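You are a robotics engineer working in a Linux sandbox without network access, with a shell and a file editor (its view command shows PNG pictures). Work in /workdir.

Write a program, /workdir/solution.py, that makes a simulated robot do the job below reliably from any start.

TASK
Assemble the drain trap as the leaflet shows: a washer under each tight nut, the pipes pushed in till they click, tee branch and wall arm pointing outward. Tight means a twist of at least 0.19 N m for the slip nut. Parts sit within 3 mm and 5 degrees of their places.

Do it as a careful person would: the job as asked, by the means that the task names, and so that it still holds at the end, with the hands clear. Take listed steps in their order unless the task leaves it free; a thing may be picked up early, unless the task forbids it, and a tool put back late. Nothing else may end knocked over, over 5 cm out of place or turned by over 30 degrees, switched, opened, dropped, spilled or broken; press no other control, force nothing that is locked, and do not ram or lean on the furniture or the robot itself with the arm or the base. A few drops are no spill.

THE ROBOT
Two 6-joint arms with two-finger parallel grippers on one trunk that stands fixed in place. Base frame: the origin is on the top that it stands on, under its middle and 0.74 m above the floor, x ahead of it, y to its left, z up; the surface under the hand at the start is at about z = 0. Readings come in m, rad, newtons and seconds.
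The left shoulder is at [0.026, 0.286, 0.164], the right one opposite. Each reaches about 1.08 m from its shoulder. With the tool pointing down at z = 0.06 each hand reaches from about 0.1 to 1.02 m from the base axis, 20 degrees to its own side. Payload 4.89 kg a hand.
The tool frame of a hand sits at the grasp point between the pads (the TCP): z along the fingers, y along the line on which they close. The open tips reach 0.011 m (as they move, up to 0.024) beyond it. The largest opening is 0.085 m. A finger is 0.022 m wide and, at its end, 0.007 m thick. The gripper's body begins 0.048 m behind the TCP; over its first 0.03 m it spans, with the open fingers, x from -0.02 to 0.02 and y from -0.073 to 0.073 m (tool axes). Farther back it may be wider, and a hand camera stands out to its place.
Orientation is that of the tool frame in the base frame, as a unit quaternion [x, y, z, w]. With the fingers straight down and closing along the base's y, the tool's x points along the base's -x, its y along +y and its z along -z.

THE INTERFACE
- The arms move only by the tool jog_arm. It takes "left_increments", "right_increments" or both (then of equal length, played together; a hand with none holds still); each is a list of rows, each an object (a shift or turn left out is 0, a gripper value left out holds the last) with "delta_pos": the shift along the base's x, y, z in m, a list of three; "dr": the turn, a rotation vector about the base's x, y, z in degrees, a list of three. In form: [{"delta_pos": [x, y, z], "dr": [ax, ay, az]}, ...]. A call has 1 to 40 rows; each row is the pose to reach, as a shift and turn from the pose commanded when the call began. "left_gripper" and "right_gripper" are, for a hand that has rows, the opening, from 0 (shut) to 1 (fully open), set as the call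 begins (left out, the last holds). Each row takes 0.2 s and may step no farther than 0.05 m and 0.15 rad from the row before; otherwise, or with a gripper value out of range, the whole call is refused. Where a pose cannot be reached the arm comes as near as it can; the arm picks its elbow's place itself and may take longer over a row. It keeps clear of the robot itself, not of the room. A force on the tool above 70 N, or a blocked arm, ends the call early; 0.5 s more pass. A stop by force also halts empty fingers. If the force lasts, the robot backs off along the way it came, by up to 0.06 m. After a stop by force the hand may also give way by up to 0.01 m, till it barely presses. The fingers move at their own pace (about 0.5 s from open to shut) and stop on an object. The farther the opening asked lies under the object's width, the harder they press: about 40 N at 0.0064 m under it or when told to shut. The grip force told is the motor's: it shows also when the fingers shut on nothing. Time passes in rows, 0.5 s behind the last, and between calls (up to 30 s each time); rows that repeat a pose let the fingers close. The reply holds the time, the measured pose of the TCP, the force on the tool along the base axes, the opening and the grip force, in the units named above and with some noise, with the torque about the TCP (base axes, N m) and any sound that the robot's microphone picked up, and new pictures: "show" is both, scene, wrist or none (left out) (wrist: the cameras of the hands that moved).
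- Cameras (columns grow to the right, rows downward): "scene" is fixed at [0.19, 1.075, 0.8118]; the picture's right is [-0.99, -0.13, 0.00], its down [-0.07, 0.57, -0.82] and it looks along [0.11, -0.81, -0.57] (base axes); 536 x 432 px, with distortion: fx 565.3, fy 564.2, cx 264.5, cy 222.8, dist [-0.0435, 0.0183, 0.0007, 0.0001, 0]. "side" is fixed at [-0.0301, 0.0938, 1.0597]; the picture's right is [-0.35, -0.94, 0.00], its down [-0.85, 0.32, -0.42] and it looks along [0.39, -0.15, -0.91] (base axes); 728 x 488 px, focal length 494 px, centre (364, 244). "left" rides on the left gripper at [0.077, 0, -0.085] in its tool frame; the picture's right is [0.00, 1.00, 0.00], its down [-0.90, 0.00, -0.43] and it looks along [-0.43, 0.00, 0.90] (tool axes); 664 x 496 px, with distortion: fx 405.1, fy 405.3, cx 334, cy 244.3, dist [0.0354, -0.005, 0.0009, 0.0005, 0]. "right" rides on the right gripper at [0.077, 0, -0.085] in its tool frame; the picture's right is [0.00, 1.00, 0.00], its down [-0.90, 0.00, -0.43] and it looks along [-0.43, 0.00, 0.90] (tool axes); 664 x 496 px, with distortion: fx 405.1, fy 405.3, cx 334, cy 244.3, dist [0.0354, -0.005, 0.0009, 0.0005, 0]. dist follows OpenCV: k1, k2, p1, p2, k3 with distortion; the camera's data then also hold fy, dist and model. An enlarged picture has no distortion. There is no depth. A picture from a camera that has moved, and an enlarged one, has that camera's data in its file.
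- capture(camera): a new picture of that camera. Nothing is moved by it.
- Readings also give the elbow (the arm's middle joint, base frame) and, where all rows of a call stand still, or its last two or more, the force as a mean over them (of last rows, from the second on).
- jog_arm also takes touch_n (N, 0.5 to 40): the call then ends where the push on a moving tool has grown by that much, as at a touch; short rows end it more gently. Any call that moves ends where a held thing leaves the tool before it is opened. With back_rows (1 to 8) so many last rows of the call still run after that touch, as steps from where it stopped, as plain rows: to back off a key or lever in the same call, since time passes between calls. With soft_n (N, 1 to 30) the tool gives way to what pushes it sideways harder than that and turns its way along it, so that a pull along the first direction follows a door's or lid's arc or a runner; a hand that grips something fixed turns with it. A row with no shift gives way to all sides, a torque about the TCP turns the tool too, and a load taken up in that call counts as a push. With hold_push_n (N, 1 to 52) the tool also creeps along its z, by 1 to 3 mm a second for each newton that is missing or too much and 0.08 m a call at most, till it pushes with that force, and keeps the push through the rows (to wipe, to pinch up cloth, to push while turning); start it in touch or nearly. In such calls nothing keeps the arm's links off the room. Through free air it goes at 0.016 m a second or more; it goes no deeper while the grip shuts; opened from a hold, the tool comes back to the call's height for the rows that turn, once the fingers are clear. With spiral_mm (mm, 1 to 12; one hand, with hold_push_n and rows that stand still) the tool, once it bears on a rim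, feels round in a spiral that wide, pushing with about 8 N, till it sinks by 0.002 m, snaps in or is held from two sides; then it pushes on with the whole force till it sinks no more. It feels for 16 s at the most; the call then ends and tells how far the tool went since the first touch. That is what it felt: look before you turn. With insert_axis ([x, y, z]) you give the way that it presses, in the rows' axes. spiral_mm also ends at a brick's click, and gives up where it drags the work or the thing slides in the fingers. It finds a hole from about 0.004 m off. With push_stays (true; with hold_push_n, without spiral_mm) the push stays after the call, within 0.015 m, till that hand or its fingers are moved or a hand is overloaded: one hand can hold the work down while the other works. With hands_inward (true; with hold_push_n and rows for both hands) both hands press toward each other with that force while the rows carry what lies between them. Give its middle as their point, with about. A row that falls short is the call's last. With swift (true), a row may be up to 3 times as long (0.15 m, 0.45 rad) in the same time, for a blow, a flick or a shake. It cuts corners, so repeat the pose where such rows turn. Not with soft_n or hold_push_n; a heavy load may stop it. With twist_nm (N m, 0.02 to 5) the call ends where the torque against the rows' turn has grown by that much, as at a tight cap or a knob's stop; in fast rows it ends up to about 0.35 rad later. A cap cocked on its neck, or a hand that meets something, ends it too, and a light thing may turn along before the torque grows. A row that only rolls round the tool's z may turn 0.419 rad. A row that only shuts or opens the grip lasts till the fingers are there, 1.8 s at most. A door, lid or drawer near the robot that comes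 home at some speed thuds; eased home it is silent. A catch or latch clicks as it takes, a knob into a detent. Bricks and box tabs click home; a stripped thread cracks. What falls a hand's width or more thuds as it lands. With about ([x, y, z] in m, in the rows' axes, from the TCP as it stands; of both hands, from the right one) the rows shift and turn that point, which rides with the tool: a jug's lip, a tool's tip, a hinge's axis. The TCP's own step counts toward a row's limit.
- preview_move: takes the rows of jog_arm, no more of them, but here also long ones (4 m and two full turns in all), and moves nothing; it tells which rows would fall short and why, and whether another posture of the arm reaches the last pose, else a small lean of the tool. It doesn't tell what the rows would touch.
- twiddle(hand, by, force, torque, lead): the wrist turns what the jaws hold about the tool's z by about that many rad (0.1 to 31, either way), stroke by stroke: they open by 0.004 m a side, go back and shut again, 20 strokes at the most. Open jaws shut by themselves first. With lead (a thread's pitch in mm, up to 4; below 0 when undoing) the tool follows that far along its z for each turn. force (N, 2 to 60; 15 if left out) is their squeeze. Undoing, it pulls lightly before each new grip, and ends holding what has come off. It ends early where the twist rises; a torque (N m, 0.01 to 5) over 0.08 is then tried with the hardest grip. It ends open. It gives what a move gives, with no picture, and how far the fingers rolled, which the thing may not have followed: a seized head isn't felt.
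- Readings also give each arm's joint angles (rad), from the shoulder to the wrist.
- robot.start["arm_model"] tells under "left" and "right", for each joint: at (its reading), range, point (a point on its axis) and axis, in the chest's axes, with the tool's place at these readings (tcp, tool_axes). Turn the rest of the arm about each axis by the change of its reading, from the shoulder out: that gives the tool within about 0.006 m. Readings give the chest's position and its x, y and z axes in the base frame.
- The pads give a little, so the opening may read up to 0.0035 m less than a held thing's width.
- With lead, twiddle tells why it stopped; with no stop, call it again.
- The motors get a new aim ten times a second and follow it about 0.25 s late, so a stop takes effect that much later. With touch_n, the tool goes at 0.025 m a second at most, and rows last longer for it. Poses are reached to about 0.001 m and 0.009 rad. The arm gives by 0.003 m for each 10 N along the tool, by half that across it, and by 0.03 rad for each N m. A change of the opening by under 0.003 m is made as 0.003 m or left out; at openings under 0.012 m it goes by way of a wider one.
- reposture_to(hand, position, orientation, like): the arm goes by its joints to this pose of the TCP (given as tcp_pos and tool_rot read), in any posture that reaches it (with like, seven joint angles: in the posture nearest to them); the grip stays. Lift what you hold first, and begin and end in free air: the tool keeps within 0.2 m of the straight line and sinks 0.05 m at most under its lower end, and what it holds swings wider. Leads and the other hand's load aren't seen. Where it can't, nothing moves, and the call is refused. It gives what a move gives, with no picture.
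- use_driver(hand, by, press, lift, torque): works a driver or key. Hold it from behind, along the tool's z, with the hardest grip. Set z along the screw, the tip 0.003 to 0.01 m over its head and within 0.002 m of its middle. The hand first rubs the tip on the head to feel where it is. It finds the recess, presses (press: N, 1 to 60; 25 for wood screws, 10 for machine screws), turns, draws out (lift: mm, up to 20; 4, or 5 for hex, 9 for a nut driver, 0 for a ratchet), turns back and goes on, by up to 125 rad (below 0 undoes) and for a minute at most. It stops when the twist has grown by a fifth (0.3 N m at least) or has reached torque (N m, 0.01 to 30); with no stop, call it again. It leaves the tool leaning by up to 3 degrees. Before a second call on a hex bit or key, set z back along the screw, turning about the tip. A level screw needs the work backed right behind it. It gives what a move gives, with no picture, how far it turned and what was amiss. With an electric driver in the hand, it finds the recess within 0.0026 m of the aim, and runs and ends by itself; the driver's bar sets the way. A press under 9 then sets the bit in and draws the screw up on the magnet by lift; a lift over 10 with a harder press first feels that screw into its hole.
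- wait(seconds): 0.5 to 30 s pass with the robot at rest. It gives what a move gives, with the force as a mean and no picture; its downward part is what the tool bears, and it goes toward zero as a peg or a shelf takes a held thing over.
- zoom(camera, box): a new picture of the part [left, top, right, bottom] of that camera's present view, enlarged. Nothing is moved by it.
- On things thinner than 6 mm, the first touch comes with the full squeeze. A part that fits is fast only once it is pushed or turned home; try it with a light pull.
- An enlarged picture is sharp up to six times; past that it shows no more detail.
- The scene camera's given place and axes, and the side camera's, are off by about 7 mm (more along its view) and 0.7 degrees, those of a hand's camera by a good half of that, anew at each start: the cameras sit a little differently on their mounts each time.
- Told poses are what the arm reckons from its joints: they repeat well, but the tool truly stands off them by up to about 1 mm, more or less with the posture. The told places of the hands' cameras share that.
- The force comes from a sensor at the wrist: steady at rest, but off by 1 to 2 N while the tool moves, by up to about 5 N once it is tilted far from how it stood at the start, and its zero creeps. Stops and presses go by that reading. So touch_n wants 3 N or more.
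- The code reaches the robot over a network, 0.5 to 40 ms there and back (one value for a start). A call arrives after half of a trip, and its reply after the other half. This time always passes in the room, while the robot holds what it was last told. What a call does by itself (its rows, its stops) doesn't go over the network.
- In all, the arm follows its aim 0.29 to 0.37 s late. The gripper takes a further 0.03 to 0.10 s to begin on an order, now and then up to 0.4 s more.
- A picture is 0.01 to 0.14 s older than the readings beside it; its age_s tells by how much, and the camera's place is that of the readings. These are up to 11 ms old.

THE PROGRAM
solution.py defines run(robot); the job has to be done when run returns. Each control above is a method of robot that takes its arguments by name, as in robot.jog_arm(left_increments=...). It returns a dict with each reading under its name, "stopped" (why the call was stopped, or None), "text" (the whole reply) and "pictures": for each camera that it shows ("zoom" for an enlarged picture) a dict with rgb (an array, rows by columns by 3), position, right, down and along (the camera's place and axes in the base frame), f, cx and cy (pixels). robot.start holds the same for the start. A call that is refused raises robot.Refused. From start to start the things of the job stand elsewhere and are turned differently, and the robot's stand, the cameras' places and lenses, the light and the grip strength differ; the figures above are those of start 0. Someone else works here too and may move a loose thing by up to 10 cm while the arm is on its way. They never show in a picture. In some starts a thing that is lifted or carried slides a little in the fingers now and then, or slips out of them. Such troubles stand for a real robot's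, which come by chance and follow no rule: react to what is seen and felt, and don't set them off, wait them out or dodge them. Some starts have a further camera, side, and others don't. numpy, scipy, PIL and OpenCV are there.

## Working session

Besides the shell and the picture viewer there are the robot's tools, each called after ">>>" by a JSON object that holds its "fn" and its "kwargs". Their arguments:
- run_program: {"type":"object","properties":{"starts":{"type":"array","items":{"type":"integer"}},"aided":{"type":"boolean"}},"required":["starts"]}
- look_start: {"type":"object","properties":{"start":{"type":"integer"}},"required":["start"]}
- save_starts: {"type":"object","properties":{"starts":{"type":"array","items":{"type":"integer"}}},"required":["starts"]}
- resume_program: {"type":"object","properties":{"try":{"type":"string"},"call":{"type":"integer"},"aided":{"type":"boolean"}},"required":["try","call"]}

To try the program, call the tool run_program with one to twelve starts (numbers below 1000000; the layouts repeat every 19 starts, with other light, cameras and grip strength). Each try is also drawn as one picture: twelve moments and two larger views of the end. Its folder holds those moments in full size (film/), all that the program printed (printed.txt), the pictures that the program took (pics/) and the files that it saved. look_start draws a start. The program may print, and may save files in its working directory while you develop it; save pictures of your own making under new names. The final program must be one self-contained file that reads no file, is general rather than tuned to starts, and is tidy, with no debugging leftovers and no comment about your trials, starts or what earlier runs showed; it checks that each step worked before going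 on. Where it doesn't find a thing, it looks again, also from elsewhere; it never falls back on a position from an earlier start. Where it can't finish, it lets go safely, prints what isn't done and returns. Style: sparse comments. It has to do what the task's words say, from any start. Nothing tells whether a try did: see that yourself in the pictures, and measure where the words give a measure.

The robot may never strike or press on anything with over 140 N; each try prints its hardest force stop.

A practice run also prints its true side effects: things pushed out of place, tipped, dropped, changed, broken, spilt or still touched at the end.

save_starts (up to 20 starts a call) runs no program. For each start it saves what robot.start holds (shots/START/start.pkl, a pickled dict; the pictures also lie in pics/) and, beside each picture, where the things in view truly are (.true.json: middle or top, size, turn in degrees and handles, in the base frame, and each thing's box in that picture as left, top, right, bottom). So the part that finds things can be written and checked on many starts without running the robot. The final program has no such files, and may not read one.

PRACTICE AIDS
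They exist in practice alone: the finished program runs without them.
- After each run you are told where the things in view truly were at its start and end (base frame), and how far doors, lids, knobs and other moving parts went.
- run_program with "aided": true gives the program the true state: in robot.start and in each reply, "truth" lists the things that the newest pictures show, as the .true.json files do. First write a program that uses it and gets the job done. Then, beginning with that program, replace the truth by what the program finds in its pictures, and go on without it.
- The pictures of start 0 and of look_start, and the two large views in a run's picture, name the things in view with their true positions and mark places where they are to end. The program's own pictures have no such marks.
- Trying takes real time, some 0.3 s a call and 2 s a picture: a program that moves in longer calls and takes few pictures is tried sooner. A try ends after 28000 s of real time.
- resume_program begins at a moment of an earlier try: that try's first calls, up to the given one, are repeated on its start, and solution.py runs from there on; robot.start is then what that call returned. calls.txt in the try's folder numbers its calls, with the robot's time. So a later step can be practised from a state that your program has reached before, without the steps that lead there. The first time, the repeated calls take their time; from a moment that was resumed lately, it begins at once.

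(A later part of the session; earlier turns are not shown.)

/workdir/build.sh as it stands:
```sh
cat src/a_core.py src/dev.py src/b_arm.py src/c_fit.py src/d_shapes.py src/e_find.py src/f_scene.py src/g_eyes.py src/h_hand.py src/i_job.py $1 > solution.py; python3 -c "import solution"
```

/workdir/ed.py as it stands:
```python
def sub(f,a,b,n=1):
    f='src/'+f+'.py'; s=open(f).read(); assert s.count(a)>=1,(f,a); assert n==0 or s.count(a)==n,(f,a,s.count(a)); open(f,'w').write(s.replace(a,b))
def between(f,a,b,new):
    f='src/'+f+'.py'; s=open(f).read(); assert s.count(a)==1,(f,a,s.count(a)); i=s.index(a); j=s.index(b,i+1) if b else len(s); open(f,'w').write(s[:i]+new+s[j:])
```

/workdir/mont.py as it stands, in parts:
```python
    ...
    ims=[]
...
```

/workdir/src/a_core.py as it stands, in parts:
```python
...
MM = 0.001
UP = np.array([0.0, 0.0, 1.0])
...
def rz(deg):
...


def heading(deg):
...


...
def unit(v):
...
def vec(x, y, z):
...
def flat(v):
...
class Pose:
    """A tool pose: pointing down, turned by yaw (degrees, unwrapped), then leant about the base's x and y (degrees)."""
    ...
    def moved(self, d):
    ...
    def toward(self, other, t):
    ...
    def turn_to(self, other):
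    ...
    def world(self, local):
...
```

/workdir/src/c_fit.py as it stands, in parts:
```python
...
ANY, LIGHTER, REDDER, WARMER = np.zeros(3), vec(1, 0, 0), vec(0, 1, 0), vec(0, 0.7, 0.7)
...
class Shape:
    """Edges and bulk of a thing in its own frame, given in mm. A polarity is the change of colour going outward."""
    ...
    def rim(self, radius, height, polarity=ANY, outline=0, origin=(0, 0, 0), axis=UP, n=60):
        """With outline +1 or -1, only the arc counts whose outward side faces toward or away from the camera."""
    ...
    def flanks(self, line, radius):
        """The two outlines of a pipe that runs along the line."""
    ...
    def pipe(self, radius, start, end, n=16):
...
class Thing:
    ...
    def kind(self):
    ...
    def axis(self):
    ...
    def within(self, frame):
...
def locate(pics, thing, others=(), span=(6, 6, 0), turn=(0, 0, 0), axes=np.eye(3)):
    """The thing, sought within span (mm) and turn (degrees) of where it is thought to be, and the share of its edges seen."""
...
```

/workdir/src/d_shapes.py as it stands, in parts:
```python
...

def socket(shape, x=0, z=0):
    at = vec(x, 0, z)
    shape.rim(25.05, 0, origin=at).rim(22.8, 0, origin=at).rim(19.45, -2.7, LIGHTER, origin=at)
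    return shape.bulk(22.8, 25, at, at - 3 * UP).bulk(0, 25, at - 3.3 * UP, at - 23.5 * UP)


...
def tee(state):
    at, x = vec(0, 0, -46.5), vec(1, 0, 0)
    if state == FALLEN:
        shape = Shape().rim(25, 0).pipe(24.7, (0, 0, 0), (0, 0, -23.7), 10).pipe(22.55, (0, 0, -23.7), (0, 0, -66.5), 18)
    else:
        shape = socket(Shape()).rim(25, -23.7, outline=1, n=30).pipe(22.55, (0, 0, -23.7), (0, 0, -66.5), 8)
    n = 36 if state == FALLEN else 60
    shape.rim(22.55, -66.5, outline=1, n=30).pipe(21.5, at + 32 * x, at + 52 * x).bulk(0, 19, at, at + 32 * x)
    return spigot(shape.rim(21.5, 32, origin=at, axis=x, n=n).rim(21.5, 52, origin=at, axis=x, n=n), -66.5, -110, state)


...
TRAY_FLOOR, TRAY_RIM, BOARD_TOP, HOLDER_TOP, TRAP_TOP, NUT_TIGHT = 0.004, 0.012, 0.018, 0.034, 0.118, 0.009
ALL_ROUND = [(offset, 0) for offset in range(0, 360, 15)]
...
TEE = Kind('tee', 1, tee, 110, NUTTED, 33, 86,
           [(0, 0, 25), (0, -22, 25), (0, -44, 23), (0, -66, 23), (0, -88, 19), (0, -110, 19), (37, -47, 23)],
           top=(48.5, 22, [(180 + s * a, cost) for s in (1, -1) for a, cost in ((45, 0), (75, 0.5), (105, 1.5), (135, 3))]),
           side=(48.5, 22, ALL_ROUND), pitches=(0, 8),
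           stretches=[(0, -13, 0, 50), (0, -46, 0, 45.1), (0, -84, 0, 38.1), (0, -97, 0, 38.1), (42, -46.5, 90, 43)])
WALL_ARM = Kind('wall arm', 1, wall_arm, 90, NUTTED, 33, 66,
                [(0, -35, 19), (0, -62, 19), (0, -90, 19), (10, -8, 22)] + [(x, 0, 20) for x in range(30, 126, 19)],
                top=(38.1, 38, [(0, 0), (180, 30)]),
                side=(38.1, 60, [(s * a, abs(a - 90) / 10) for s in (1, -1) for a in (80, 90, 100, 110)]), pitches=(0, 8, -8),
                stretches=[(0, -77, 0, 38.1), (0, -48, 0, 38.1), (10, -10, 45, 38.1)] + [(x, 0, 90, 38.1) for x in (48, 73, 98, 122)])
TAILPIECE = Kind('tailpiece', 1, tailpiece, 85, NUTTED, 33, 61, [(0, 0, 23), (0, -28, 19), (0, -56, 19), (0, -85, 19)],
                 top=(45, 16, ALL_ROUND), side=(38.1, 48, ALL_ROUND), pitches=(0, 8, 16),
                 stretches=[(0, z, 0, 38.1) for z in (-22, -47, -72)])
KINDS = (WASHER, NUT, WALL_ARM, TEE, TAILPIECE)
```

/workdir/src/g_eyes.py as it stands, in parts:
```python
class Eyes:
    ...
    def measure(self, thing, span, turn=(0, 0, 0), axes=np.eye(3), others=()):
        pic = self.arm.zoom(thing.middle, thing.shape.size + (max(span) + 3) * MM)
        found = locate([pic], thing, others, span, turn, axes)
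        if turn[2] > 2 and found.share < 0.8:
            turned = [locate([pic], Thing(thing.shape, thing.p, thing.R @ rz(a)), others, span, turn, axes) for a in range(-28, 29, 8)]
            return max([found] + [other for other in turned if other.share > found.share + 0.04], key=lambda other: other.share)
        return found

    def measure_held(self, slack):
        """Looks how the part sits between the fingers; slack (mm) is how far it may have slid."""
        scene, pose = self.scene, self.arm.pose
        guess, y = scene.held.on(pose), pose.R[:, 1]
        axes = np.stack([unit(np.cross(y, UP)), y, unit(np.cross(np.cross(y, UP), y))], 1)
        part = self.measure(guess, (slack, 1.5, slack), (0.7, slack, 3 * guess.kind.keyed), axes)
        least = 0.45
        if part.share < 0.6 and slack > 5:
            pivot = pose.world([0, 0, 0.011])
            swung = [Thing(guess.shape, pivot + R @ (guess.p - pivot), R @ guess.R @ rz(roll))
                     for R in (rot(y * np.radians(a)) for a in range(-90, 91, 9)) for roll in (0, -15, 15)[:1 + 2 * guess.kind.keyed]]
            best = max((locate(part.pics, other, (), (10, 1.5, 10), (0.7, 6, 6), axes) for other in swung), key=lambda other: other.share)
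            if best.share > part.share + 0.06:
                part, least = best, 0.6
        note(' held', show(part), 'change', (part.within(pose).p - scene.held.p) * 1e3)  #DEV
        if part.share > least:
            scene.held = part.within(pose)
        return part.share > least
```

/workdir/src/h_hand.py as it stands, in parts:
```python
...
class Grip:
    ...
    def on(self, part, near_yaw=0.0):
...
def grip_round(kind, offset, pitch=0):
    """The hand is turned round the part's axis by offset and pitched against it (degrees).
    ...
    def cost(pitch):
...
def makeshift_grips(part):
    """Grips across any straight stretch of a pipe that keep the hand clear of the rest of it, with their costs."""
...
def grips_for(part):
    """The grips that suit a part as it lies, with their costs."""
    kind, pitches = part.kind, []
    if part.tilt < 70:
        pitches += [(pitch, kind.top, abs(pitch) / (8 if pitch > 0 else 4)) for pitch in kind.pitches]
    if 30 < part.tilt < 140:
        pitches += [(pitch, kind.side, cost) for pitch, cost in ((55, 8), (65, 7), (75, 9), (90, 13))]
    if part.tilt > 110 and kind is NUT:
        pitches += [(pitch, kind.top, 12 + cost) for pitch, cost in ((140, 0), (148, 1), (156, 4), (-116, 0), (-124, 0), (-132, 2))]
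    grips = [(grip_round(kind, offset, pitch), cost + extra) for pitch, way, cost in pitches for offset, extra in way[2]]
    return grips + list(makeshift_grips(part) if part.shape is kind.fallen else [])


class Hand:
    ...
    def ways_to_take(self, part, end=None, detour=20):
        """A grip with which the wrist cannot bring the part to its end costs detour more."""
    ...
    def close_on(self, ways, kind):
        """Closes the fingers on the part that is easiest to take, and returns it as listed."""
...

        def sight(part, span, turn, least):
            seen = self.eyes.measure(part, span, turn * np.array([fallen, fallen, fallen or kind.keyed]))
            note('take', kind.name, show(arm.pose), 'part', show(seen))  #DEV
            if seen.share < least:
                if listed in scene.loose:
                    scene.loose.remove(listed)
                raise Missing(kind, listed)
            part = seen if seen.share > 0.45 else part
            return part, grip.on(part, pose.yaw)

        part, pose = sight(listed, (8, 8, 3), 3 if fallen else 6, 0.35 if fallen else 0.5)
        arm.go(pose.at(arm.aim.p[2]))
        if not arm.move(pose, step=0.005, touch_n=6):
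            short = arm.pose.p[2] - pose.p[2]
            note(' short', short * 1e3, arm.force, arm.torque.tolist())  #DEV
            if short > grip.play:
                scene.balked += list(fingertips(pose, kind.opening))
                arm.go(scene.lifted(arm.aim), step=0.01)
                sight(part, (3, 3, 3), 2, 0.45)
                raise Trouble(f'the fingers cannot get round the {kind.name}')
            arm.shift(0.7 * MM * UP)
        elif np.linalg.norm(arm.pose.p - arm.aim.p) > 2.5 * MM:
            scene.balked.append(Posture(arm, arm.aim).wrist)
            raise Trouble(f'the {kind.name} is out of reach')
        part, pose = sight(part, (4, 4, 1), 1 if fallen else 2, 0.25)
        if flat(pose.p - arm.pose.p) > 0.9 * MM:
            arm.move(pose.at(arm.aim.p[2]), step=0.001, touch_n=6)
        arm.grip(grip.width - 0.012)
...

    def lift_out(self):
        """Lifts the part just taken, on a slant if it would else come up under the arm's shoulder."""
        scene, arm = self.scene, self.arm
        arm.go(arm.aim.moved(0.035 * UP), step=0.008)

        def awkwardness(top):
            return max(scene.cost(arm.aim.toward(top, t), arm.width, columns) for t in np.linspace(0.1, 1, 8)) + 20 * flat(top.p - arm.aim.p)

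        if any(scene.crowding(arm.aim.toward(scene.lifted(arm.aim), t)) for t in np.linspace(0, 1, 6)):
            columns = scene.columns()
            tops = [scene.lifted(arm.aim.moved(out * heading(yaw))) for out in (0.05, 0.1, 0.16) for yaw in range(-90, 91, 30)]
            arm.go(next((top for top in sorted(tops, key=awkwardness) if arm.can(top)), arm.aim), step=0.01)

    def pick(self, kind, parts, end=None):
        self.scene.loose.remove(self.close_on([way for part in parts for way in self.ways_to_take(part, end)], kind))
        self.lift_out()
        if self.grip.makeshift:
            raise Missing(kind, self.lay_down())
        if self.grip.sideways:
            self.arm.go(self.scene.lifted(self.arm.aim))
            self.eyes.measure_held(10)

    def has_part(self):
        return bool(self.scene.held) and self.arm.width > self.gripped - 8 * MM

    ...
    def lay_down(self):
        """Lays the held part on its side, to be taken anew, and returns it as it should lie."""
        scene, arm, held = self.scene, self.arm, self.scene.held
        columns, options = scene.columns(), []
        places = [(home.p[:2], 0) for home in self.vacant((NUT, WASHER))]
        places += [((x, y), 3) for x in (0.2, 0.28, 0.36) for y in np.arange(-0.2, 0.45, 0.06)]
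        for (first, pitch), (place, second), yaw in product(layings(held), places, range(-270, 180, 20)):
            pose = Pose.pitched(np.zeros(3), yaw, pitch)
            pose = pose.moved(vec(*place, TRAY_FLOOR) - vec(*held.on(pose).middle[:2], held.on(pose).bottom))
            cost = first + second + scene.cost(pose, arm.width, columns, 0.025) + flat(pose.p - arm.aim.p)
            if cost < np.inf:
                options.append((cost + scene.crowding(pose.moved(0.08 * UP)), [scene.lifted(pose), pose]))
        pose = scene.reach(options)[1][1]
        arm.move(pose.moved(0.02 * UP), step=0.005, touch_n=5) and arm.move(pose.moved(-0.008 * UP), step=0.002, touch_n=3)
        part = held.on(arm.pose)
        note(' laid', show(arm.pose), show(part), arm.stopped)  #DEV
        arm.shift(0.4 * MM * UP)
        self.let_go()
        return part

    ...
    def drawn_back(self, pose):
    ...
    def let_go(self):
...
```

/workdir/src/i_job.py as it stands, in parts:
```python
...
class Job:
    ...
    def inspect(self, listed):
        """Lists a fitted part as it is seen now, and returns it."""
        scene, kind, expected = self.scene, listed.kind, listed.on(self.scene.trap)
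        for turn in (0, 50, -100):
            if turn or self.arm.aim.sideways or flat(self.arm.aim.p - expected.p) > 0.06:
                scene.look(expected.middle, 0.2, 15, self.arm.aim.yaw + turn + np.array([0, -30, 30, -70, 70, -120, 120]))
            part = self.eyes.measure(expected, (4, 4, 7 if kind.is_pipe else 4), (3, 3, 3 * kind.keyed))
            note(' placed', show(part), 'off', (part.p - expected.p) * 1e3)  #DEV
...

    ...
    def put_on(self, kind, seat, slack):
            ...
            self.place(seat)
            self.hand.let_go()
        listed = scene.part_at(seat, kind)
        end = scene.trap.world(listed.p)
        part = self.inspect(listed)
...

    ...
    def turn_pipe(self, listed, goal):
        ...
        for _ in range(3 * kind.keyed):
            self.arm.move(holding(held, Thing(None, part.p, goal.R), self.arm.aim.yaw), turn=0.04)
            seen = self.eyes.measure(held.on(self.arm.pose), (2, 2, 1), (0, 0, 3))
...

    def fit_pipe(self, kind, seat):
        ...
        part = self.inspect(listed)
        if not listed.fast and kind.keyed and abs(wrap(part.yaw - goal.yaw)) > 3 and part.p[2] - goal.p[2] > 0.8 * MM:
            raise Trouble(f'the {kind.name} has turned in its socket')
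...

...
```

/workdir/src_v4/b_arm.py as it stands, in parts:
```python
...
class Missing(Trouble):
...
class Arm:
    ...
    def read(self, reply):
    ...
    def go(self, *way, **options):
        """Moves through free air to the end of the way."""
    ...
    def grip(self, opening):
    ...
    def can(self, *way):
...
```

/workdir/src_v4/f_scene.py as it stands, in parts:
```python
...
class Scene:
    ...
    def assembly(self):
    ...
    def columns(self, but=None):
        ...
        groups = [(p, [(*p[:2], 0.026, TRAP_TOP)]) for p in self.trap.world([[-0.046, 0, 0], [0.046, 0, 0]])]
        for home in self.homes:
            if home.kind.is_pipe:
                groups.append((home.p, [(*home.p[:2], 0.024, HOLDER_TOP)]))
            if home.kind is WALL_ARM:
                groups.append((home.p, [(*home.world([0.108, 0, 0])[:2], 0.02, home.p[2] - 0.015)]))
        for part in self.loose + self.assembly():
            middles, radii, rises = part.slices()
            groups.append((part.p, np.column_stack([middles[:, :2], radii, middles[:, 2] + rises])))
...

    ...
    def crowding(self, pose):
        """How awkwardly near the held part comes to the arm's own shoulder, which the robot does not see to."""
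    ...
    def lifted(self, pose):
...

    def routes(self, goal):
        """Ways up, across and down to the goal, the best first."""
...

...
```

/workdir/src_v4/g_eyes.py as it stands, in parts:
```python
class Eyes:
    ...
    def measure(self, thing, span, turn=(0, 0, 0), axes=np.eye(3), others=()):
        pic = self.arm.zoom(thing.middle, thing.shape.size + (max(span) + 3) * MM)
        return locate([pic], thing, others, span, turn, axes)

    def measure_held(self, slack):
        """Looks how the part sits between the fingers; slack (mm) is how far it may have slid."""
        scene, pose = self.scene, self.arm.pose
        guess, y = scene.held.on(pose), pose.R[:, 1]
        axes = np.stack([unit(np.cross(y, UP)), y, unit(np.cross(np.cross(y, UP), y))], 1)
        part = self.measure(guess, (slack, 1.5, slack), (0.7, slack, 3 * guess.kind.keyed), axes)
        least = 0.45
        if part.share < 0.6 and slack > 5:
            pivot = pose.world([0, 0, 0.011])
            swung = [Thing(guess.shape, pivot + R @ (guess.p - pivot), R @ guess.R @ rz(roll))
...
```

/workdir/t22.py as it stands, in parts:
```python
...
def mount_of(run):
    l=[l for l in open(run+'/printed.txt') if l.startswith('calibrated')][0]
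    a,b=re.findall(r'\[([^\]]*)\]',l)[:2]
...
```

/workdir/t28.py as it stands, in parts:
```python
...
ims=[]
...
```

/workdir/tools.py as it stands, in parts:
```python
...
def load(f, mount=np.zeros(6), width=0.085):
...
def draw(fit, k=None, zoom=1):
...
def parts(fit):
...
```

```bash
cd /workdir && sed -n '/SLIP slip nut/,$p' runs/028_start3/log.txt | cut -c1-170 | head -42; tail -8 runs/028_start3/calls.txt | cut -c1-260; echo; sed -n '/SLIP tee/,/t771/p' runs/028_start8/log.txt | cut -c1-170 | grep -v push | head -70
```

```text
SLIP slip nut [248.9 -69.3 172. ] y-60.1 l[ 0.1 -0.2]
TROUBLE t202 the arm was stopped on its way
  glance slip nut [219.6 -18.8 133.7] y166.8 t0.0 s0.00 -> [221.  -22.2 105.3] y0.0 t2.5 s0.48
  examined slip nut [217.2 -22.7  92.7] y-120.0 t10.2 s0.38
  glance slip nut [ 252.  -107.5  134.1] y180.0 t25.0 s0.00 -> [ 251.1 -110.1  113.2] y60.0 t37.2 s0.45
  glance slip nut [ 242.5 -126.3   80. ] y0.0 t0.0 s0.00 -> [ 239.  -139.2   33.3] y-179.9 t175.8 s0.41
  glance slip nut [ 227.5 -156.3   24. ] y0.0 t0.0 s0.00 -> [ 231.1 -152.9    2.5] y-60.0 t170.6 s0.48
  glance slip nut [ 272.5 -157.5   14. ] y0.0 t90.0 s0.00 -> [ 259.1 -157.9    9.6] y0.3 t89.8 s0.39
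  glance slip nut [190.3 -28.6  25.1] y-0.0 t0.0 s0.35 -> [186.5 -29.7   5.5] y180.0 t178.0 s0.44
  glance slip nut [311.4 -52.   24.1] y-0.0 t0.0 s0.29 -> [309.4 -49.9  42.9] y-0.0 t1.7 s0.37
  glance slip nut [ 234.9 -146.3   25.1] y-0.0 t0.0 s0.39 -> [ 229.2 -152.3    7.8] y-120.0 t168.1 s0.58
  examined slip nut [ 229.1 -153.3    6.8] y-120.0 t166.8 s0.57
TRUTH slip nut 3/3 real 80 []
take slip nut [ 228.9 -150.5  154. ] y75.6 l[18.  -5.7] part [ 229.3 -152.9    7. ] y-120.0 t166.6 s0.71
take slip nut [ 229.6 -150.4   35.6] y75.6 l[18.  -5.7] part [ 229.3 -152.7    7.2] y-120.0 t166.7 s0.72
 closed [ 229.7 -150.4   35.8] y75.5 l[17.9 -5.2] 56.9 [ 0.3 -0.   1.2] 30.3
 laid [ 226.9 -220.3   36.3] y-189.7 l[-10.  -57.3] [ 254.8 -225.1   32. ] y-99.7 t89.9 s0.00 stopped in row 13 (left hand): the force on the tool changed by as much as w
TROUBLE t327 the slip nut is not to be found
TROUBLE t331 the arm was stopped on its way
TROUBLE t334 the arm was stopped on its way
TROUBLE t337 the arm was stopped on its way
TROUBLE t341 the arm was stopped on its way
TROUBLE t344 the arm was stopped on its way
TROUBLE t347 the arm was stopped on its way
TROUBLE t350 the arm was stopped on its way
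TROUBLE t354 the arm was stopped on its way
TROUBLE t357 the arm was stopped on its way
TROUBLE t360 the arm was stopped on its way
END 9 t363 real 268
245 355.9 s jog_arm
246 356.7 s jog_arm
247 358.3 s jog_arm
248 359.1 s jog_arm
249 359.9 s jog_arm
250 361.6 s jog_arm
251 362.4 s jog_arm
252 363.2 s jog_arm

SLIP tee [280.1 102.  254.8] y-67.4 l[-0.2 -0.1]
TROUBLE t439 the arm was stopped on its way
  glance tee [252.8  -1.3 204.1] y40.4 t0.0 s0.00 -> [251.5   9.  167.8] y46.9 t17.1 s0.26
  glance tee [273.  150.5  28. ] y90.0 t90.0 s0.00 -> [197.5 123.9  -9.4] y131.9 t86.8 s0.08
  glance tee [445.  206.5  28. ] y90.0 t90.0 s0.00 -> [337.  233.4 -21.5] y-23.1 t164.3 s0.10
  glance tee [277.  138.5  28. ] y90.0 t90.0 s0.00 -> [185.2 135.5  40.7] y116.7 t80.5 s0.70
  glance tee [449.  226.5  28. ] y90.0 t90.0 s0.00 -> [329.7 207.5 102.3] y90.5 t25.2 s0.29
  examined tee [185.2 135.8  39.6] y116.0 t80.5 s0.57
TRUTH tee 1/1 real 48 []
 board [217.2 -29.3 118.1] y-139.6 t0.0 s0.79
take tee [188.4 139.3 158.5] y26.9 l[  0.6 -16.8] part [185.1 135.1  40.2] y116.8 t80.7 s0.75
take tee [189.2 138.   50. ] y28.1 l[  0.4 -17.3] part [184.8 134.9  39.6] y117.0 t81.1 s0.68
 closed [188.3 138.1  49.9] y28.1 l[  0.3 -17.8] 50.0 [0.3 0.3 0.8] 31.6
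 held [190.7 138.8 177.9] y105.7 t41.1 s0.65 change [-7.2  0.3  0.1]
 held [256.2  -3.7 253.8] y12.7 t3.5 s0.59 change [-6.4 -0.1  3.3]
 held [253.2  -1.2 251. ] y40.5 t0.4 s0.54 change [-0.3  0.2 -0. ]
  gap [-0.  -0.1 -5.2] [ 0.5 -0.9 -0.1] False
TROUBLE t545 the trap is not where it was
 board [216.3 -29.5 118.1] y-139.6 t0.0 s0.75
 held [252.3  -1.6 259.3] y35.9 t0.3 s0.57 change [-0.1 -0.1 -0.1]
 held [252.8  -1.  251.4] y68.7 t0.2 s0.59 change [ 0.1  0.1 -0.1]
  gap [-0.3  0.1 -4.8] [ 0.1 -0.8 -0.1] False
TROUBLE t569 the trap is not where it was
  no [252.2 252.7  55. ] y-110.0 l[-43.6  15.9] cost 12.7 left hand would fall short: row 13 (row 13: the arm would meet the robot's body; short by 0.133 m and 0.0 rad; n
 laid [ 292.5 -179.3   46.8] y-130.2 l[-35.4  29.7] [ 284.4 -189.7   43.4] y-45.4 t74.4 s0.00 None
  glance tee [ 284.4 -189.7   43.4] y-45.4 t74.4 s0.00 -> [ 291.5 -181.7   40.8] y-40.1 t82.0 s0.68
  examined tee [ 291.5 -182.1   38.9] y-40.4 t81.6 s0.49
  glance tee [ 321.  -229.5   28. ] y90.0 t90.0 s0.00 -> [ 291.6 -183.2   42.2] y-40.3 t81.8 s0.65
  glance tee [ 321.  -241.5   28. ] y90.0 t90.0 s0.00 -> [ 291.4 -179.4   48.4] y-38.8 t78.4 s0.65
  glance tee [449.  202.5  28. ] y90.0 t90.0 s0.00 -> [370.5 145.8  20.7] y-157.7 t102.2 s0.28
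  glance tee [449.  226.5  28. ] y90.0 t90.0 s0.00 -> [373.2 175.8  -6.9] y88.7 t154.4 s0.30
  glance tee [441.  226.5  28. ] y90.0 t90.0 s0.00 -> [391.9 186.6 -54.3] y157.5 t156.2 s0.09
  glance tee [ 325.  -237.5   28. ] y90.0 t90.0 s0.00 -> [ 289.6 -179.1   46.5] y-18.7 t77.5 s0.70
  glance tee [433.  222.5  28. ] y90.0 t90.0 s0.00 -> [347.2 222.8 -35.4] y52.2 t171.5 s0.15
  examined tee [ 291.  -182.1   40.2] y-40.1 t81.7 s0.62
TRUTH tee 1/1 real 101 []
 board [216.9 -29.7 118.1] y-139.7 t0.0 s0.75
 board [217.  -29.7 118.1] y-139.7 t0.0 s0.70
take tee [ 287.3 -184.7  163.3] y-133.3 l[-16.1   7.2] part [ 291.5 -181.9   40.2] y-40.1 t81.5 s0.71
take tee [ 287.7 -184.9   50.4] y-133.3 l[-16.2   6.8] part [ 291.2 -181.9   39.4] y-40.1 t81.4 s0.69
 closed [ 287.8 -184.8   50.5] y-133.3 l[-16.1   6.7] 48.4 [0.5 0.  0.9] 31.5
 held [ 291.  -181.8  175.1] y-40.0 t81.4 s0.69 change [-0.2 -0.5 -0.1]
 held [253.6  -0.7 248.9] y52.3 t1.3 s0.58 change [-9.2  0.9  4.6]
 held [253.   -1.3 251.2] y40.5 t0.1 s0.62 change [0.2 0.2 0.5]
  gap [-0.5  1.6 20.1] [-1.3  0.1  0.6] True
 placed [252.2   0.5 206. ] y31.0 t0.2 s0.82 off [-0.6  1.8  1.9]
take tee [252.6   0.5 245.9] y-104.4 l[0.  0.2] part [252.1   0.6 205.7] y30.9 t0.0 s0.85
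take tee [252.3   0.2 205.8] y-104.4 l[0.  0.2] part [252.1   0.6 205.5] y31.0 t0.0 s0.82
 closed [252.4   0.2 205.9] y-103.9 l[-0.1  0.1] 48.4 [-0.3  0.2  2.9] 31.7
 turned [252.5   0.4 205.9] y40.8 t0.0 s0.76 goal 40.4
  ! t771 snap |  [251.9   0.4 204.6] y-94.5 l[-0.1 -0.1]
```

View /workdir/runs/028_start3/film.png

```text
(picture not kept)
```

```bash
cd /workdir && sed -i "s#open(run+'/printed.txt')#open(run+'/log.txt' if os.path.exists(run+'/log.txt') else run+'/printed.txt')#" t22.py && awk '$2>505 && $2<745 && /zoom/' runs/028_start8/calls.txt | tr '\n' ';'; ls runs/028_start8/pics | grep png | tr '\n' ' ' | cut -c1-1500
```

```text
270 512.0 s zoom;275 519.2 s zoom;278 528.8 s zoom;280 536.4 s zoom;290 551.9 s zoom;292 558.5 s zoom;310 597.5 s zoom;313 604.8 s zoom;316 610.0 s zoom;320 621.9 s zoom;324 631.5 s zoom;325 637.0 s zoom;329 646.7 s zoom;334 660.8 s zoom;338 670.8 s zoom;339 676.4 s zoom;342 686.9 s zoom;345 692.1 s zoom;356 707.0 s zoom;359 714.9 s zoom;363 720.8 s zoom;366 727.3 s zoom;368 734.5 s zoom;000_left.png 000_right.png 000_scene.png 000_side.png 007_left.png 011_zoom.png 015_zoom.png 019_zoom.png 022_zoom.png 026_zoom.png 029_zoom.png 033_zoom.png 037_left.png 038_zoom.png 039_zoom.png 040_zoom.png 041_zoom.png 042_zoom.png 043_zoom.png 044_zoom.png 045_zoom.png 046_zoom.png 047_zoom.png 048_zoom.png 049_zoom.png 053_left.png 054_zoom.png 055_zoom.png 056_zoom.png 060_left.png 061_zoom.png 062_zoom.png 063_zoom.png 064_zoom.png 065_zoom.png 066_zoom.png 067_zoom.png 068_zoom.png 069_zoom.png 075_left.png 076_zoom.png 077_zoom.png 078_zoom.png 079_zoom.png 080_zoom.png 084_left.png 085_zoom.png 086_zoom.png 087_zoom.png 088_zoom.png 089_zoom.png 090_zoom.png 094_left.png 095_zoom.png 096_zoom.png 097_zoom.png 098_zoom.png 099_zoom.png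 100_zoom.png 101_zoom.png 106_zoom.png 110_zoom.png 116_zoom.png 117_zoom.png 119_zoom.png 124_zoom.png 127_zoom.png 131_zoom.png 137_zoom.png 138_zoom.png 140_zoom.png 147_zoom.png 150_zoom.png 162_zoom.png 165_zoom.png 169_zoom.png 174_zoom.png 175_zoom.png 177_zoom.png 188_zoom.png 191_zoom.png 195_zoom.png 196_left.png 197_scene.png 200_zoom.png 203_zoom.png 208_zoom.png 209_zoom.png 212_zoom.png 217_zoom.png 220_zoom.png 224_zoom.png 229_zoom.png 230_zoom.png 232_zoom.png 239_zoom.png 242_zoom.png 253_zoom.png 256_left.png 259_zoom.png 262_zoom.png 276_zoom.png 279_left.png 280_zoom.png 282_zoom.png 285_left.png 286_zoom.png 287_zoom.png 291_zoom.png 294_zoom.png 295_left.png 296_scene.png 299_left.png 302_zoom.png 305_zoom.png 3
```

```bash
cd /workdir && cat > t30.py <<'E'
from t22 import *
exec(open('src/h_hand.py').read().split('class Hand')[0])
run='runs/028_start8'; m=mount_of(run); ims=[]
fs=sorted(glob.glob(run+'/pics/*_zoom.png'))
P={f:load(f,m,.049) for f in fs if 300<int(os.path.basename(f)[:3])<420}
def near(p): return min(P,key=lambda f:np.linalg.norm(P[f].fingers.pose.p-p))
for f,p in P.items(): print(os.path.basename(f)[:3],(p.fingers.pose.p*1e3).round(),round(np.linalg.norm(p.fingers.pose.lean)),end=' | ')
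E
python3 t30.py
```

```text
302 [189. 140. 159.] 17 | 305 [190. 139.  50.] 17 | 310 [189. 139. 186.] 18 | 314 [256.  -3. 268.] 24 | 316 [253.  -1. 265.] 28 | 327 [252.  -1. 273.] 28 | 329 [253.  -1. 265.] 28 | 348 [ 256. -242.  187.] 15 | 351 [ 245. -255.  179.] 25 | 354 [ 257. -222.  163.] 5 | 359 [ 259. -266.  292.] 15 | 363 [260.   4. 292.] 15 | 364 [260.   4. 292.] 15 | 368 [260. 254. 291.] 15 | 374 [271. 251. 291.] 15 | 378 [270.   1. 292.] 15 | 379 [270.   1. 292.] 15 | 383 [ 295. -222.  171.] 25 | 386 [ 262. -202.  173.] 5 | 397 [ 287. -184.  164.] 18 | 400 [ 288. -184.   51.] 18 | 404 [ 287. -184.  187.] 18 | 407 [259. -11. 257.] 65 | 410 [256. -12. 259.] 64 | 419 [268.  -7. 263.] 15 | 
```

```bash
cd /workdir && python3 mont.py m1.png 4 400 $(for n in 305 310 314 316 400 404 407 410; do echo runs/028_start8/pics/${n}_zoom.png; done)
```

```text
(no output)
```

View /workdir/m1.png

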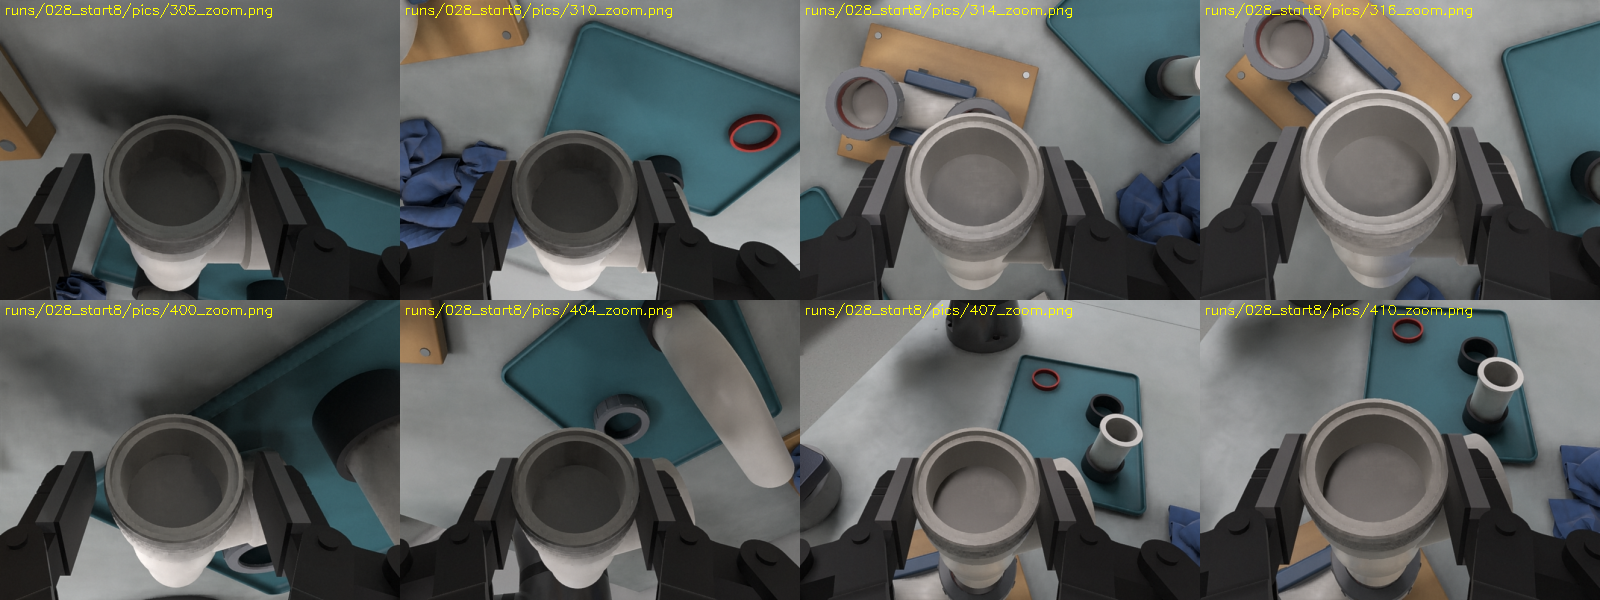

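```bash
cd /workdir && python3 - <<'E'
from ed import *
sub('d_shapes','''        shape = Shape().rim(25, 0).pipe(24.7, (0, 0, 0), (0, 0, -23.7), 10).pipe(22.55, (0, 0, -23.7), (0, 0, -66.5), 18)
''','''        shape = socket(Shape(), n=40).flanks(np.linspace((0, 0, -1), (0, 0, -23), 10), 24.7)
        shape.pipe(22.55, (0, 0, -23.7), (0, 0, -66.5), 18)
''')
sub('d_shapes','''def socket(shape, x=0, z=0):
    at = vec(x, 0, z)
    shape.rim(25.05, 0, origin=at).rim(22.8, 0, origin=at).rim(19.45, -2.7, LIGHTER, origin=at)''','''def socket(shape, x=0, n=60):
    at = vec(x, 0, 0)
    shape.rim(25.05, 0, origin=at, n=n).rim(22.8, 0, origin=at, n=n).rim(19.45, -2.7, LIGHTER, origin=at, n=n)''')
sub('g_eyes','best.share > part.share + 0.06','best.share > part.share + 0.12')
E
cat > t30.py <<'E'
from t22 import *
exec(open('src/h_hand.py').read().split('class Hand')[0])
run='runs/028_start8'; m=mount_of(run); ims=[]
L=lambda n,w=.049: load(f'{run}/pics/{n}_zoom.png',m,w)
for first,rest,p in ((305,(310,314,316),(.1848,.1349,.0396)),(400,(404,407,410),(.2912,-.1819,.0394))):
    pic=L(first,.0625); pose=pic.fingers.pose
    best=max((locate([pic],Thing(TEE.fallen,p,grip_round(TEE,o,65).held.on(pose).R),(),(4,4,4),(8,8,8)) for o in range(0,360,15)),key=lambda t:t.share)
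    print(first,best.share,best.p*1e3,best.tilt,best.yaw,parts(best.fit)); held=best.within(pose); ims.append(draw(best.fit)[0])
    for n in rest:
        pic=L(n); pose=pic.fingers.pose; y=pose.R[:,1]; g=held.on(pose)
        axes = np.stack([unit(np.cross(y, UP)), y, unit(np.cross(np.cross(y, UP), y))], 1)
        f=locate([pic],g,(),(10,1.5,10),(.7,10,3),axes); h=f.within(pose)
        print(n,'%.2f'%f.share,(h.p-held.p)*1e3,np.degrees(np.arccos(h.axis@held.axis)).round(1),parts(f.fit)); ims.append(draw(f.fit)[0])
cv2.imwrite('m1.png',np.vstack([np.hstack([cv2.resize(i,(400,300)) for i in ims[k:k+4]]) for k in (0,4)]))
E
python3 t30.py; python3 t28.py | grep -A1 -E "600_|604_" | cut -c1-200
```

```text
305 0.7929292929292929 [185.4  135.4   38.49] 81.7628155970803 116.62816841541742 0:33/40 1:32/40 2:40/40 3:3/10 4:6/10 5:5/7 7:4/10 8:6/6 9:2/3 10:12/14 12:0/1 13:0/1 15:14/16
310 0.72 [-1.13 -0.37  0.51] 0.5 0:22/28 1:28/40 2:34/40 3:4/10 4:4/10 5:4/6 7:6/10 15:14/16
314 0.79 [-1.01 -0.33  0.36] 0.6 0:24/28 1:38/40 2:40/40 3:0/10 4:0/10 5:1/6 7:8/10 15:16/16
316 0.86 [-1.02 -0.34  0.37] 0.5 0:24/28 1:39/40 2:40/40 3:3/10 4:4/10 5:5/6 7:8/10 15:15/16
400 0.7953216374269005 [ 291.38 -181.81   39.47] 81.39008557175895 -58.105644604065894 0:30/40 1:36/40 2:40/40 3:5/10 4:4/10 5:4/5 7:3/4 9:3/4 10:6/13 15:5/5
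404 0.70 [-0.26 -0.12  0.16] 0.1 0:22/30 1:26/40 2:40/40 3:5/10 4:1/10 5:3/5 7:3/4 10:1/6 15:4/5
407 0.69 [-0.26 -0.14  0.05] 0.2 0:22/30 1:25/40 2:40/40 3:0/10 4:5/10 5:3/5 7:3/4 10:0/6 15:5/5
410 0.76 [-0.22 -0.13 -0.03] 0.2 0:26/30 1:27/40 2:39/40 3:2/10 4:7/10 5:4/5 7:4/4 10:0/6 15:5/5
start4 600_left.png 0.001 [(334, 360), (362, 200)]
    6.5 s 0.63 [317.83 367.2   53.47] [ 0.01 -0.01 -1.  ] 0:3/7 3:10/10 4:0/7 5:2/18 6:8/18 7:10/19 8:16/16 9:6/16 10:15/19 11:13/36 12:10/17 13:15/17 14:21/30 15:40/40
start4 604_left.png 0.002 [(326, 364), (358, 200)]
    6.6 s 0.72 [316.33 364.91  58.93] [-0.  0. -1.] 0:4/11 4:10/10 5:6/6 6:10/18 7:13/18 8:15/16 9:16/16 10:17/19 11:23/36 12:5/5 13:9/17 14:4/16 15:19/22
```

```bash
cd /workdir && sed -n '/== wall arm/,/== washer on the tee/p' runs/028_start8/log.txt | cut -c1-150 | head -70;  sed -n '/SLIP tailpiece/,$p' runs/028_start8/log.txt | cut -c1-170 | head -12
```

```text
== wall arm t776 real 559
 board [217.1 -29.7 118.1] y-139.7 t0.0 s0.66
take wall arm [ 351.6 -254.9  158. ] y-94.5 l[-0.2 -0.1] part [ 352.2 -253.8   94.8] y-94.2 t0.0 s1.00
take wall arm [ 352.5 -253.5   80. ] y-94.0 l[-0.2 -0.1] part [ 352.3 -254.1   94.8] y-94.3 t0.0 s0.63
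 closed [ 352.5 -253.4   80.3] y-94.0 l[-0.2 -0.1] 37.900000000000006 [ 0.1 -0.1  0.4] 31.3
 seat [139.2 -98.  224.9] y-139.3 l[-0.1  0.1] [181.6 -59.3 117.7] y0.0 t0.0 s0.71 change [-1.2  1.7 -0.4]
 held [136.9 -99.7 239.4] y-139.6 t1.2 s0.69 change [-2.1 -0.2 -0. ]
 held [181.3 -58.6 230.2] y-167.5 t0.4 s0.78 change [-0.1 -0.6  0.1]
  gap [-0.8 -0.6  2.7] [-0.2 -0.7  0.6] True
  push [183.  -57.5 172. ] [-3.4 -1.4  2.9]
  push [182.9 -57.5 171.7] [-3.6 -1.9  7.1]
  push [182.8 -57.7 171.7] [-2.2  0.8 10.5]
  push [183.  -57.7 171.6] [-5.1 -1.2 12.9]
  push [182.9 -57.6 171.6] [-2.9 -0.4 17.4]
  push [182.9 -57.7 171.5] [-3.   0.1 20. ]
  push [182.9 -57.3 170.4] [-2.7  1.9 22.2]
  push [182.9 -57.4 170.4] [-2.9  5.1 25.6]
  push [182.9 -57.3 170.3] [-3.4  2.3 27.5]
  push [182.9 -57.4 170.3] [-3.8  3.3 32.2]
  push [183.3 -57.6 169.1] [-3.9  3.4 32.1]
  push [182.9 -57.5 168.2] [-4.2  3.8 32.9]
  push [182.9 -57.9 166.2] [-4.4  3.8 32.4]
  push [183.  -57.9 166. ] [-4.5  4.8 36.4]
  push [183.  -58.  165.8] [-4.9  5.5 38.7]
 placed [181.9 -57.9 184.2] y-111.3 t1.2 s0.95 off [0.3 1.3 0.5]
 onto [180.8 -62.3 248.3] y-69.9 l[-0.1 -0.2] [182.1 -58.1 186. ] y-111.5 t1.2 s0.85
  push [179.8 -63.3 220.6] [ 0.  -0.1 -0.1]
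  push [179.7 -63.2 219.6] [-0.1  0.   0. ]
  push [179.7 -63.5 219.5] [-0.4  0.8  4.5]
  push [179.8 -63.7 219.4] [-0.8  1.2  7.2]
  push [180.3 -63.8 219.3] [-1.   1.6  9.5]
  push [180.3 -63.7 219.2] [-1.5  0.2 13.6]
  push [180.3 -63.7 219.1] [-1.8  0.7 16. ]
  push [180.3 -64.2 218.9] [-1.7  0.5 17.8]
  ! t858 None | stopped in row 3 (left hand): the force on the tool passed its limit at 70 N (the readings are from after the stop); the commanded [18
  push [180.7 -63.7 219.1] [0.8 1.9 1.3]
 placed [181.7 -59.  185.8] y-111.1 t0.4 s0.90 off [-0.1 -1.1  1.6]
TROUBLE t864 the wall arm does not click home
 board [217.2 -29.4 118.1] y-139.4 t0.0 s0.86
 placed [181.8 -59.  185.3] y-110.9 t0.2 s0.57 off [ 0.1 -0.  -0.5]
take wall arm [182.1 -59.3 248.1] y-111.0 l[-0.2 -0.1] part [181.9 -59.3 186. ] y-110.9 t0.0 s0.74
take wall arm [182.  -59.6 171.6] y-111.0 l[-0.2 -0.1] part [181.6 -59.3 185.9] y-110.5 t0.0 s0.48
 closed [182.  -59.7 171.8] y-111.0 l[ 0.1 -0.1] 37.900000000000006 [-0.1  0.4  1.7] 31.3
 turned [181.5 -58.8 186.1] y-139.4 t0.1 s0.23 goal -139.6
  push [181.7 -59.6 171.8] [0.7 0.2 2. ]
  push [181.8 -59.7 171.7] [0.1 1.3 7.3]
  push [181.7 -59.8 171.7] [2.3 1.8 9.7]
  push [181.7 -59.9 171.6] [ 1.5  2.9 14.2]
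  push [181.8 -60.  171.6] [ 1.8  3.5 17.1]
  push [181.8 -60.1 171.5] [ 1.4  4.1 19.5]
  ! t894 snap |  [182.  -59.6 170.3] y-139.9 l[-0.1 -0.1]
  push [182.  -59.6 170.3] [ 1.4  5.1 21.9]
 placed [182.2 -58.5 183.5] y-140.1 t0.5 s0.89 off [ 0.4  0.5 -1.8]
== washer on the tee t900 real 644
SLIP tailpiece [281.7 -51.6 326.2] y-60.4 l[ 0.  -0.4]
TROUBLE t1113 the arm was stopped on its way
  glance tailpiece [252.8  -1.3 265.1] y-139.6 t0.0 s0.00 -> [252.6   9.6 267.6] y-147.6 t2.4 s0.62
  examined tailpiece [252.6   3.3 256.3] y-155.9 t4.2 s0.38
  glance tailpiece [416.5 -84.   28. ] y90.0 t90.0 s0.00 -> [319.6 -42.6   6. ] y-85.0 t96.7 s0.39
  glance tailpiece [ 328.5 -140.    28. ] y90.0 t90.0 s0.00 -> [ 269.2 -159.4   75.4] y-99.6 t61.5 s0.47
  glance tailpiece [436.5 208.   28. ] y90.0 t90.0 s0.00 -> [329.5 178.   59. ] y166.9 t36.8 s0.31
  glance tailpiece [280.8 -53.5  96.1] y-0.0 t0.0 s0.53 -> [281.8 -51.3 106.5] y-0.1 t1.2 s0.95
  glance tailpiece [330.8 166.9  90. ] y-0.0 t0.0 s0.34 -> [331.9 180.7  67.6] y-7.9 t5.1 s0.39
  glance tailpiece [317.2 227.2  89.9] y-0.0 t0.0 s0.33 -> [319.4 241.2  71.2] y-0.0 t10.3 s0.36
  glance tailpiece [217.9  -1.   88.5] y0.0 t0.0 s0.33 -> [211.3  -1.3  64.5] y-7.9 t4.5 s0.24
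  glance tailpiece [ 343.7 -195.2   91.1] y-0.0 t0.0 s0.31 -> [ 347.3 -210.4   72.2] y0.2 t6.4 s0.27
```

```bash
cd /workdir && ls runs/028_start8/film | tail -3; python3 mont.py m1.png 3 500 $(ls runs/028_start8/pics/*.png | tail -5 | head -3)
```

```text
09_955s.png
10_1087s.png
11_1172s.png
```

View /workdir/m1.png

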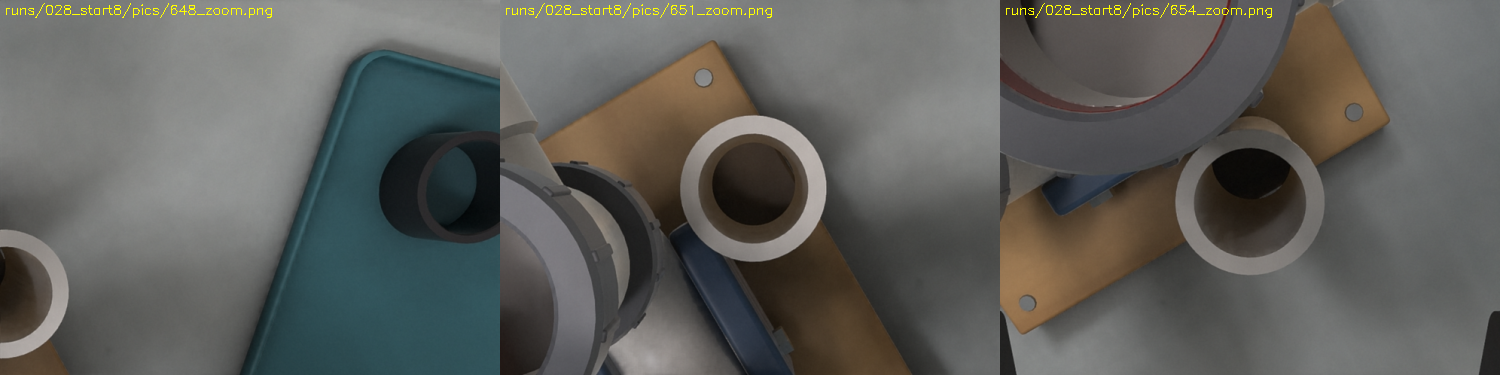

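```bash
cd /workdir && python3 - <<'E'
from ed import *
between('g_eyes','''        found = locate([pic], thing, others, span, turn, axes)''','    def measure_held','''        return locate([pic], thing, others, span, turn, axes)

    def measure_loose(self, part, span, turn):
        """Measures a part that may have turned about its axis."""
        found = self.measure(part, span, turn)
        if not part.kind.keyed or found.share > 0.8:
            return found
        turned = [locate(found.pics, Thing(part.shape, part.p, part.R @ rz(a)), (), span, turn) for a in range(-36, 37, 8)]
        return max([found] + [other for other in turned if other.share > found.share + 0.06], key=lambda other: other.share)

''')
sub('i_job','part = self.eyes.measure(expected,','part = self.eyes.measure_loose(expected,')
sub('h_hand','''        def sight(part, span, turn, least):
            seen = self.eyes.measure(part,''','''        def sight(part, span, turn, least):
            seen = (self.eyes.measure_loose if turn > 3 else self.eyes.measure)(part,''')
sub('i_job',''' > 3 and part.p[2] - goal.p[2] > 0.8 * MM:''',''' > 3.5:''')
sub('i_job','self.arm.aim.yaw), turn=0.04)','self.arm.aim.yaw), turn=0.04, twist_nm=0.5)')

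between('f_scene','''        for home in self.homes:
            if home.kind.is_pipe:''','''        for part in self.loose + self.assembly():
            middles''','''        for home in self.homes:
            rests = [(*home.p[:2], 0.024, HOLDER_TOP), (*home.world([0.108, 0, 0])[:2], 0.02, home.p[2] - 0.015)]
            groups += [(home.p if self.held else np.inf * UP[::-1], [rest]) for rest in rests[:home.kind.is_pipe + (home.kind is WALL_ARM)]]
''')
sub('f_scene','''            groups += [(home.p if self.held else np.inf * UP[::-1], [rest]) for rest in rests[:home.kind.is_pipe + (home.kind is WALL_ARM)]]
''','''            if self.held or but is None or flat(home.p - but) > 0.012:
                groups += [(home.p, [rest]) for rest in rests[:home.kind.is_pipe + (home.kind is WALL_ARM)]]
''')
between('f_scene','''        for home in self.homes:
            rests''','''        for part in self.loose + self.assembly():
            middles''','''        for home in self.homes:
            cup, wedge = (*home.p[:2], 0.024, HOLDER_TOP), (*home.world([0.108, 0, 0])[:2], 0.02, home.p[2] - 0.015)
            if home.kind.is_pipe and not (self.held and but is not None and flat(home.p - but) < 0.012):
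                low = np.vstack([low, cup, wedge] if home.kind is WALL_ARM else [low, cup])
''')
sub('f_scene','''    def routes(self, goal):''','''    def climb(self):
        """Lifts the hand over everything, on a slant where the robot's own body is in the way."""
        arm, start, columns = self.arm, self.arm.aim, self.columns()

        def awkwardness(top):
            costs = [min(self.cost(start.toward(top, t), arm.width, columns), 500) for t in np.linspace(0.1, 1, 8)]
            return np.mean(costs) + 20 * flat(top.p - start.p) + start.turn_to(top)

        top = self.lifted(start)
        if any(self.crowding(start.toward(top, t)) for t in np.linspace(0, 1, 6)) or not arm.can(top):
            tops = [self.lifted(Pose(start.p + out * heading(yaw), start.yaw, share * start.lean))
                    for out in (0.03, 0.08, 0.15) for yaw in range(-90, 91, 30) for share in (1, 0.5)]
            top = next((top for top in sorted(tops, key=awkwardness) if arm.can(top)), top)
        arm.go(top, step=0.02)

    def routes(self, goal):''')
between('h_hand','    def lift_out','    def has_part','''    def pick(self, kind, parts, end=None):
        self.scene.loose.remove(self.close_on([way for part in parts for way in self.ways_to_take(part, end)], kind))
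        self.arm.go(self.arm.aim.moved(0.035 * UP), step=0.008)
        if self.grip.sideways or self.grip.makeshift or self.scene.crowding(self.scene.lifted(self.arm.aim)):
            self.scene.climb()
        if self.grip.makeshift:
            raise Missing(kind, self.lay_down())
        if self.grip.sideways:
            self.eyes.measure_held(10)

''')
sub('h_hand','''        if self.grip.sideways or self.grip.makeshift or self.scene.crowding(self.scene.lifted(self.arm.aim)):
            self.scene.climb()
''','''        self.scene.climb()
''')
sub('h_hand','''                options.append((cost + scene.crowding(pose.moved(0.08 * UP)), [scene.lifted(pose), pose]))''',
'''                way = [scene.lifted(pose), pose, self.drawn_back(pose), scene.lifted(self.drawn_back(pose))]
                options.append((cost + scene.crowding(pose.moved(0.08 * UP)), way))''')
sub('h_hand','''            arm.go(scene.lifted(arm.aim), step=0.01)

    def put_down''','''            scene.climb()

    def put_down''')
sub('i_job','''            self.hand.let_go()
        arm.go(scene.lifted(arm.aim), step=0.01)
''','''            self.hand.let_go()
        scene.climb()
''')
sub('h_hand','    if 30 < part.tilt < 140:','    if part.tilt < 140 and (part.tilt > 30 or kind.is_pipe):')
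sub('h_hand','''    return grips + list(makeshift_grips(part) if part.shape is kind.fallen else [])''','''    return grips + list(makeshift_grips(Thing(kind.fallen, part.p, part.R)))''')
sub('d_shapes','side=(48.5, 22, ALL_ROUND), pitches=(0, 8),','side=(48.5, 22, ALL_ROUND), pitches=(0, 8, 16, 24),')
sub('d_shapes','pitches=(0, 8, 16),\n','pitches=(0, 8, 16, 24, 32),\n')
E
grep -n "ways_to_take" src/*.py
```

```text
src/h_hand.py:84:    def ways_to_take(self, part, end=None, detour=20):
src/h_hand.py:147:        self.scene.loose.remove(self.close_on([way for part in parts for way in self.ways_to_take(part, end)], kind))
src/i_job.py:177:        part = hand.close_on(list(hand.ways_to_take(Thing(kind.seated, part.p, rz(part.yaw)), goal, np.inf)), kind)
src/i_job.py:225:                return min([way[0] for way in hand.ways_to_take(part)], default=np.inf)
```

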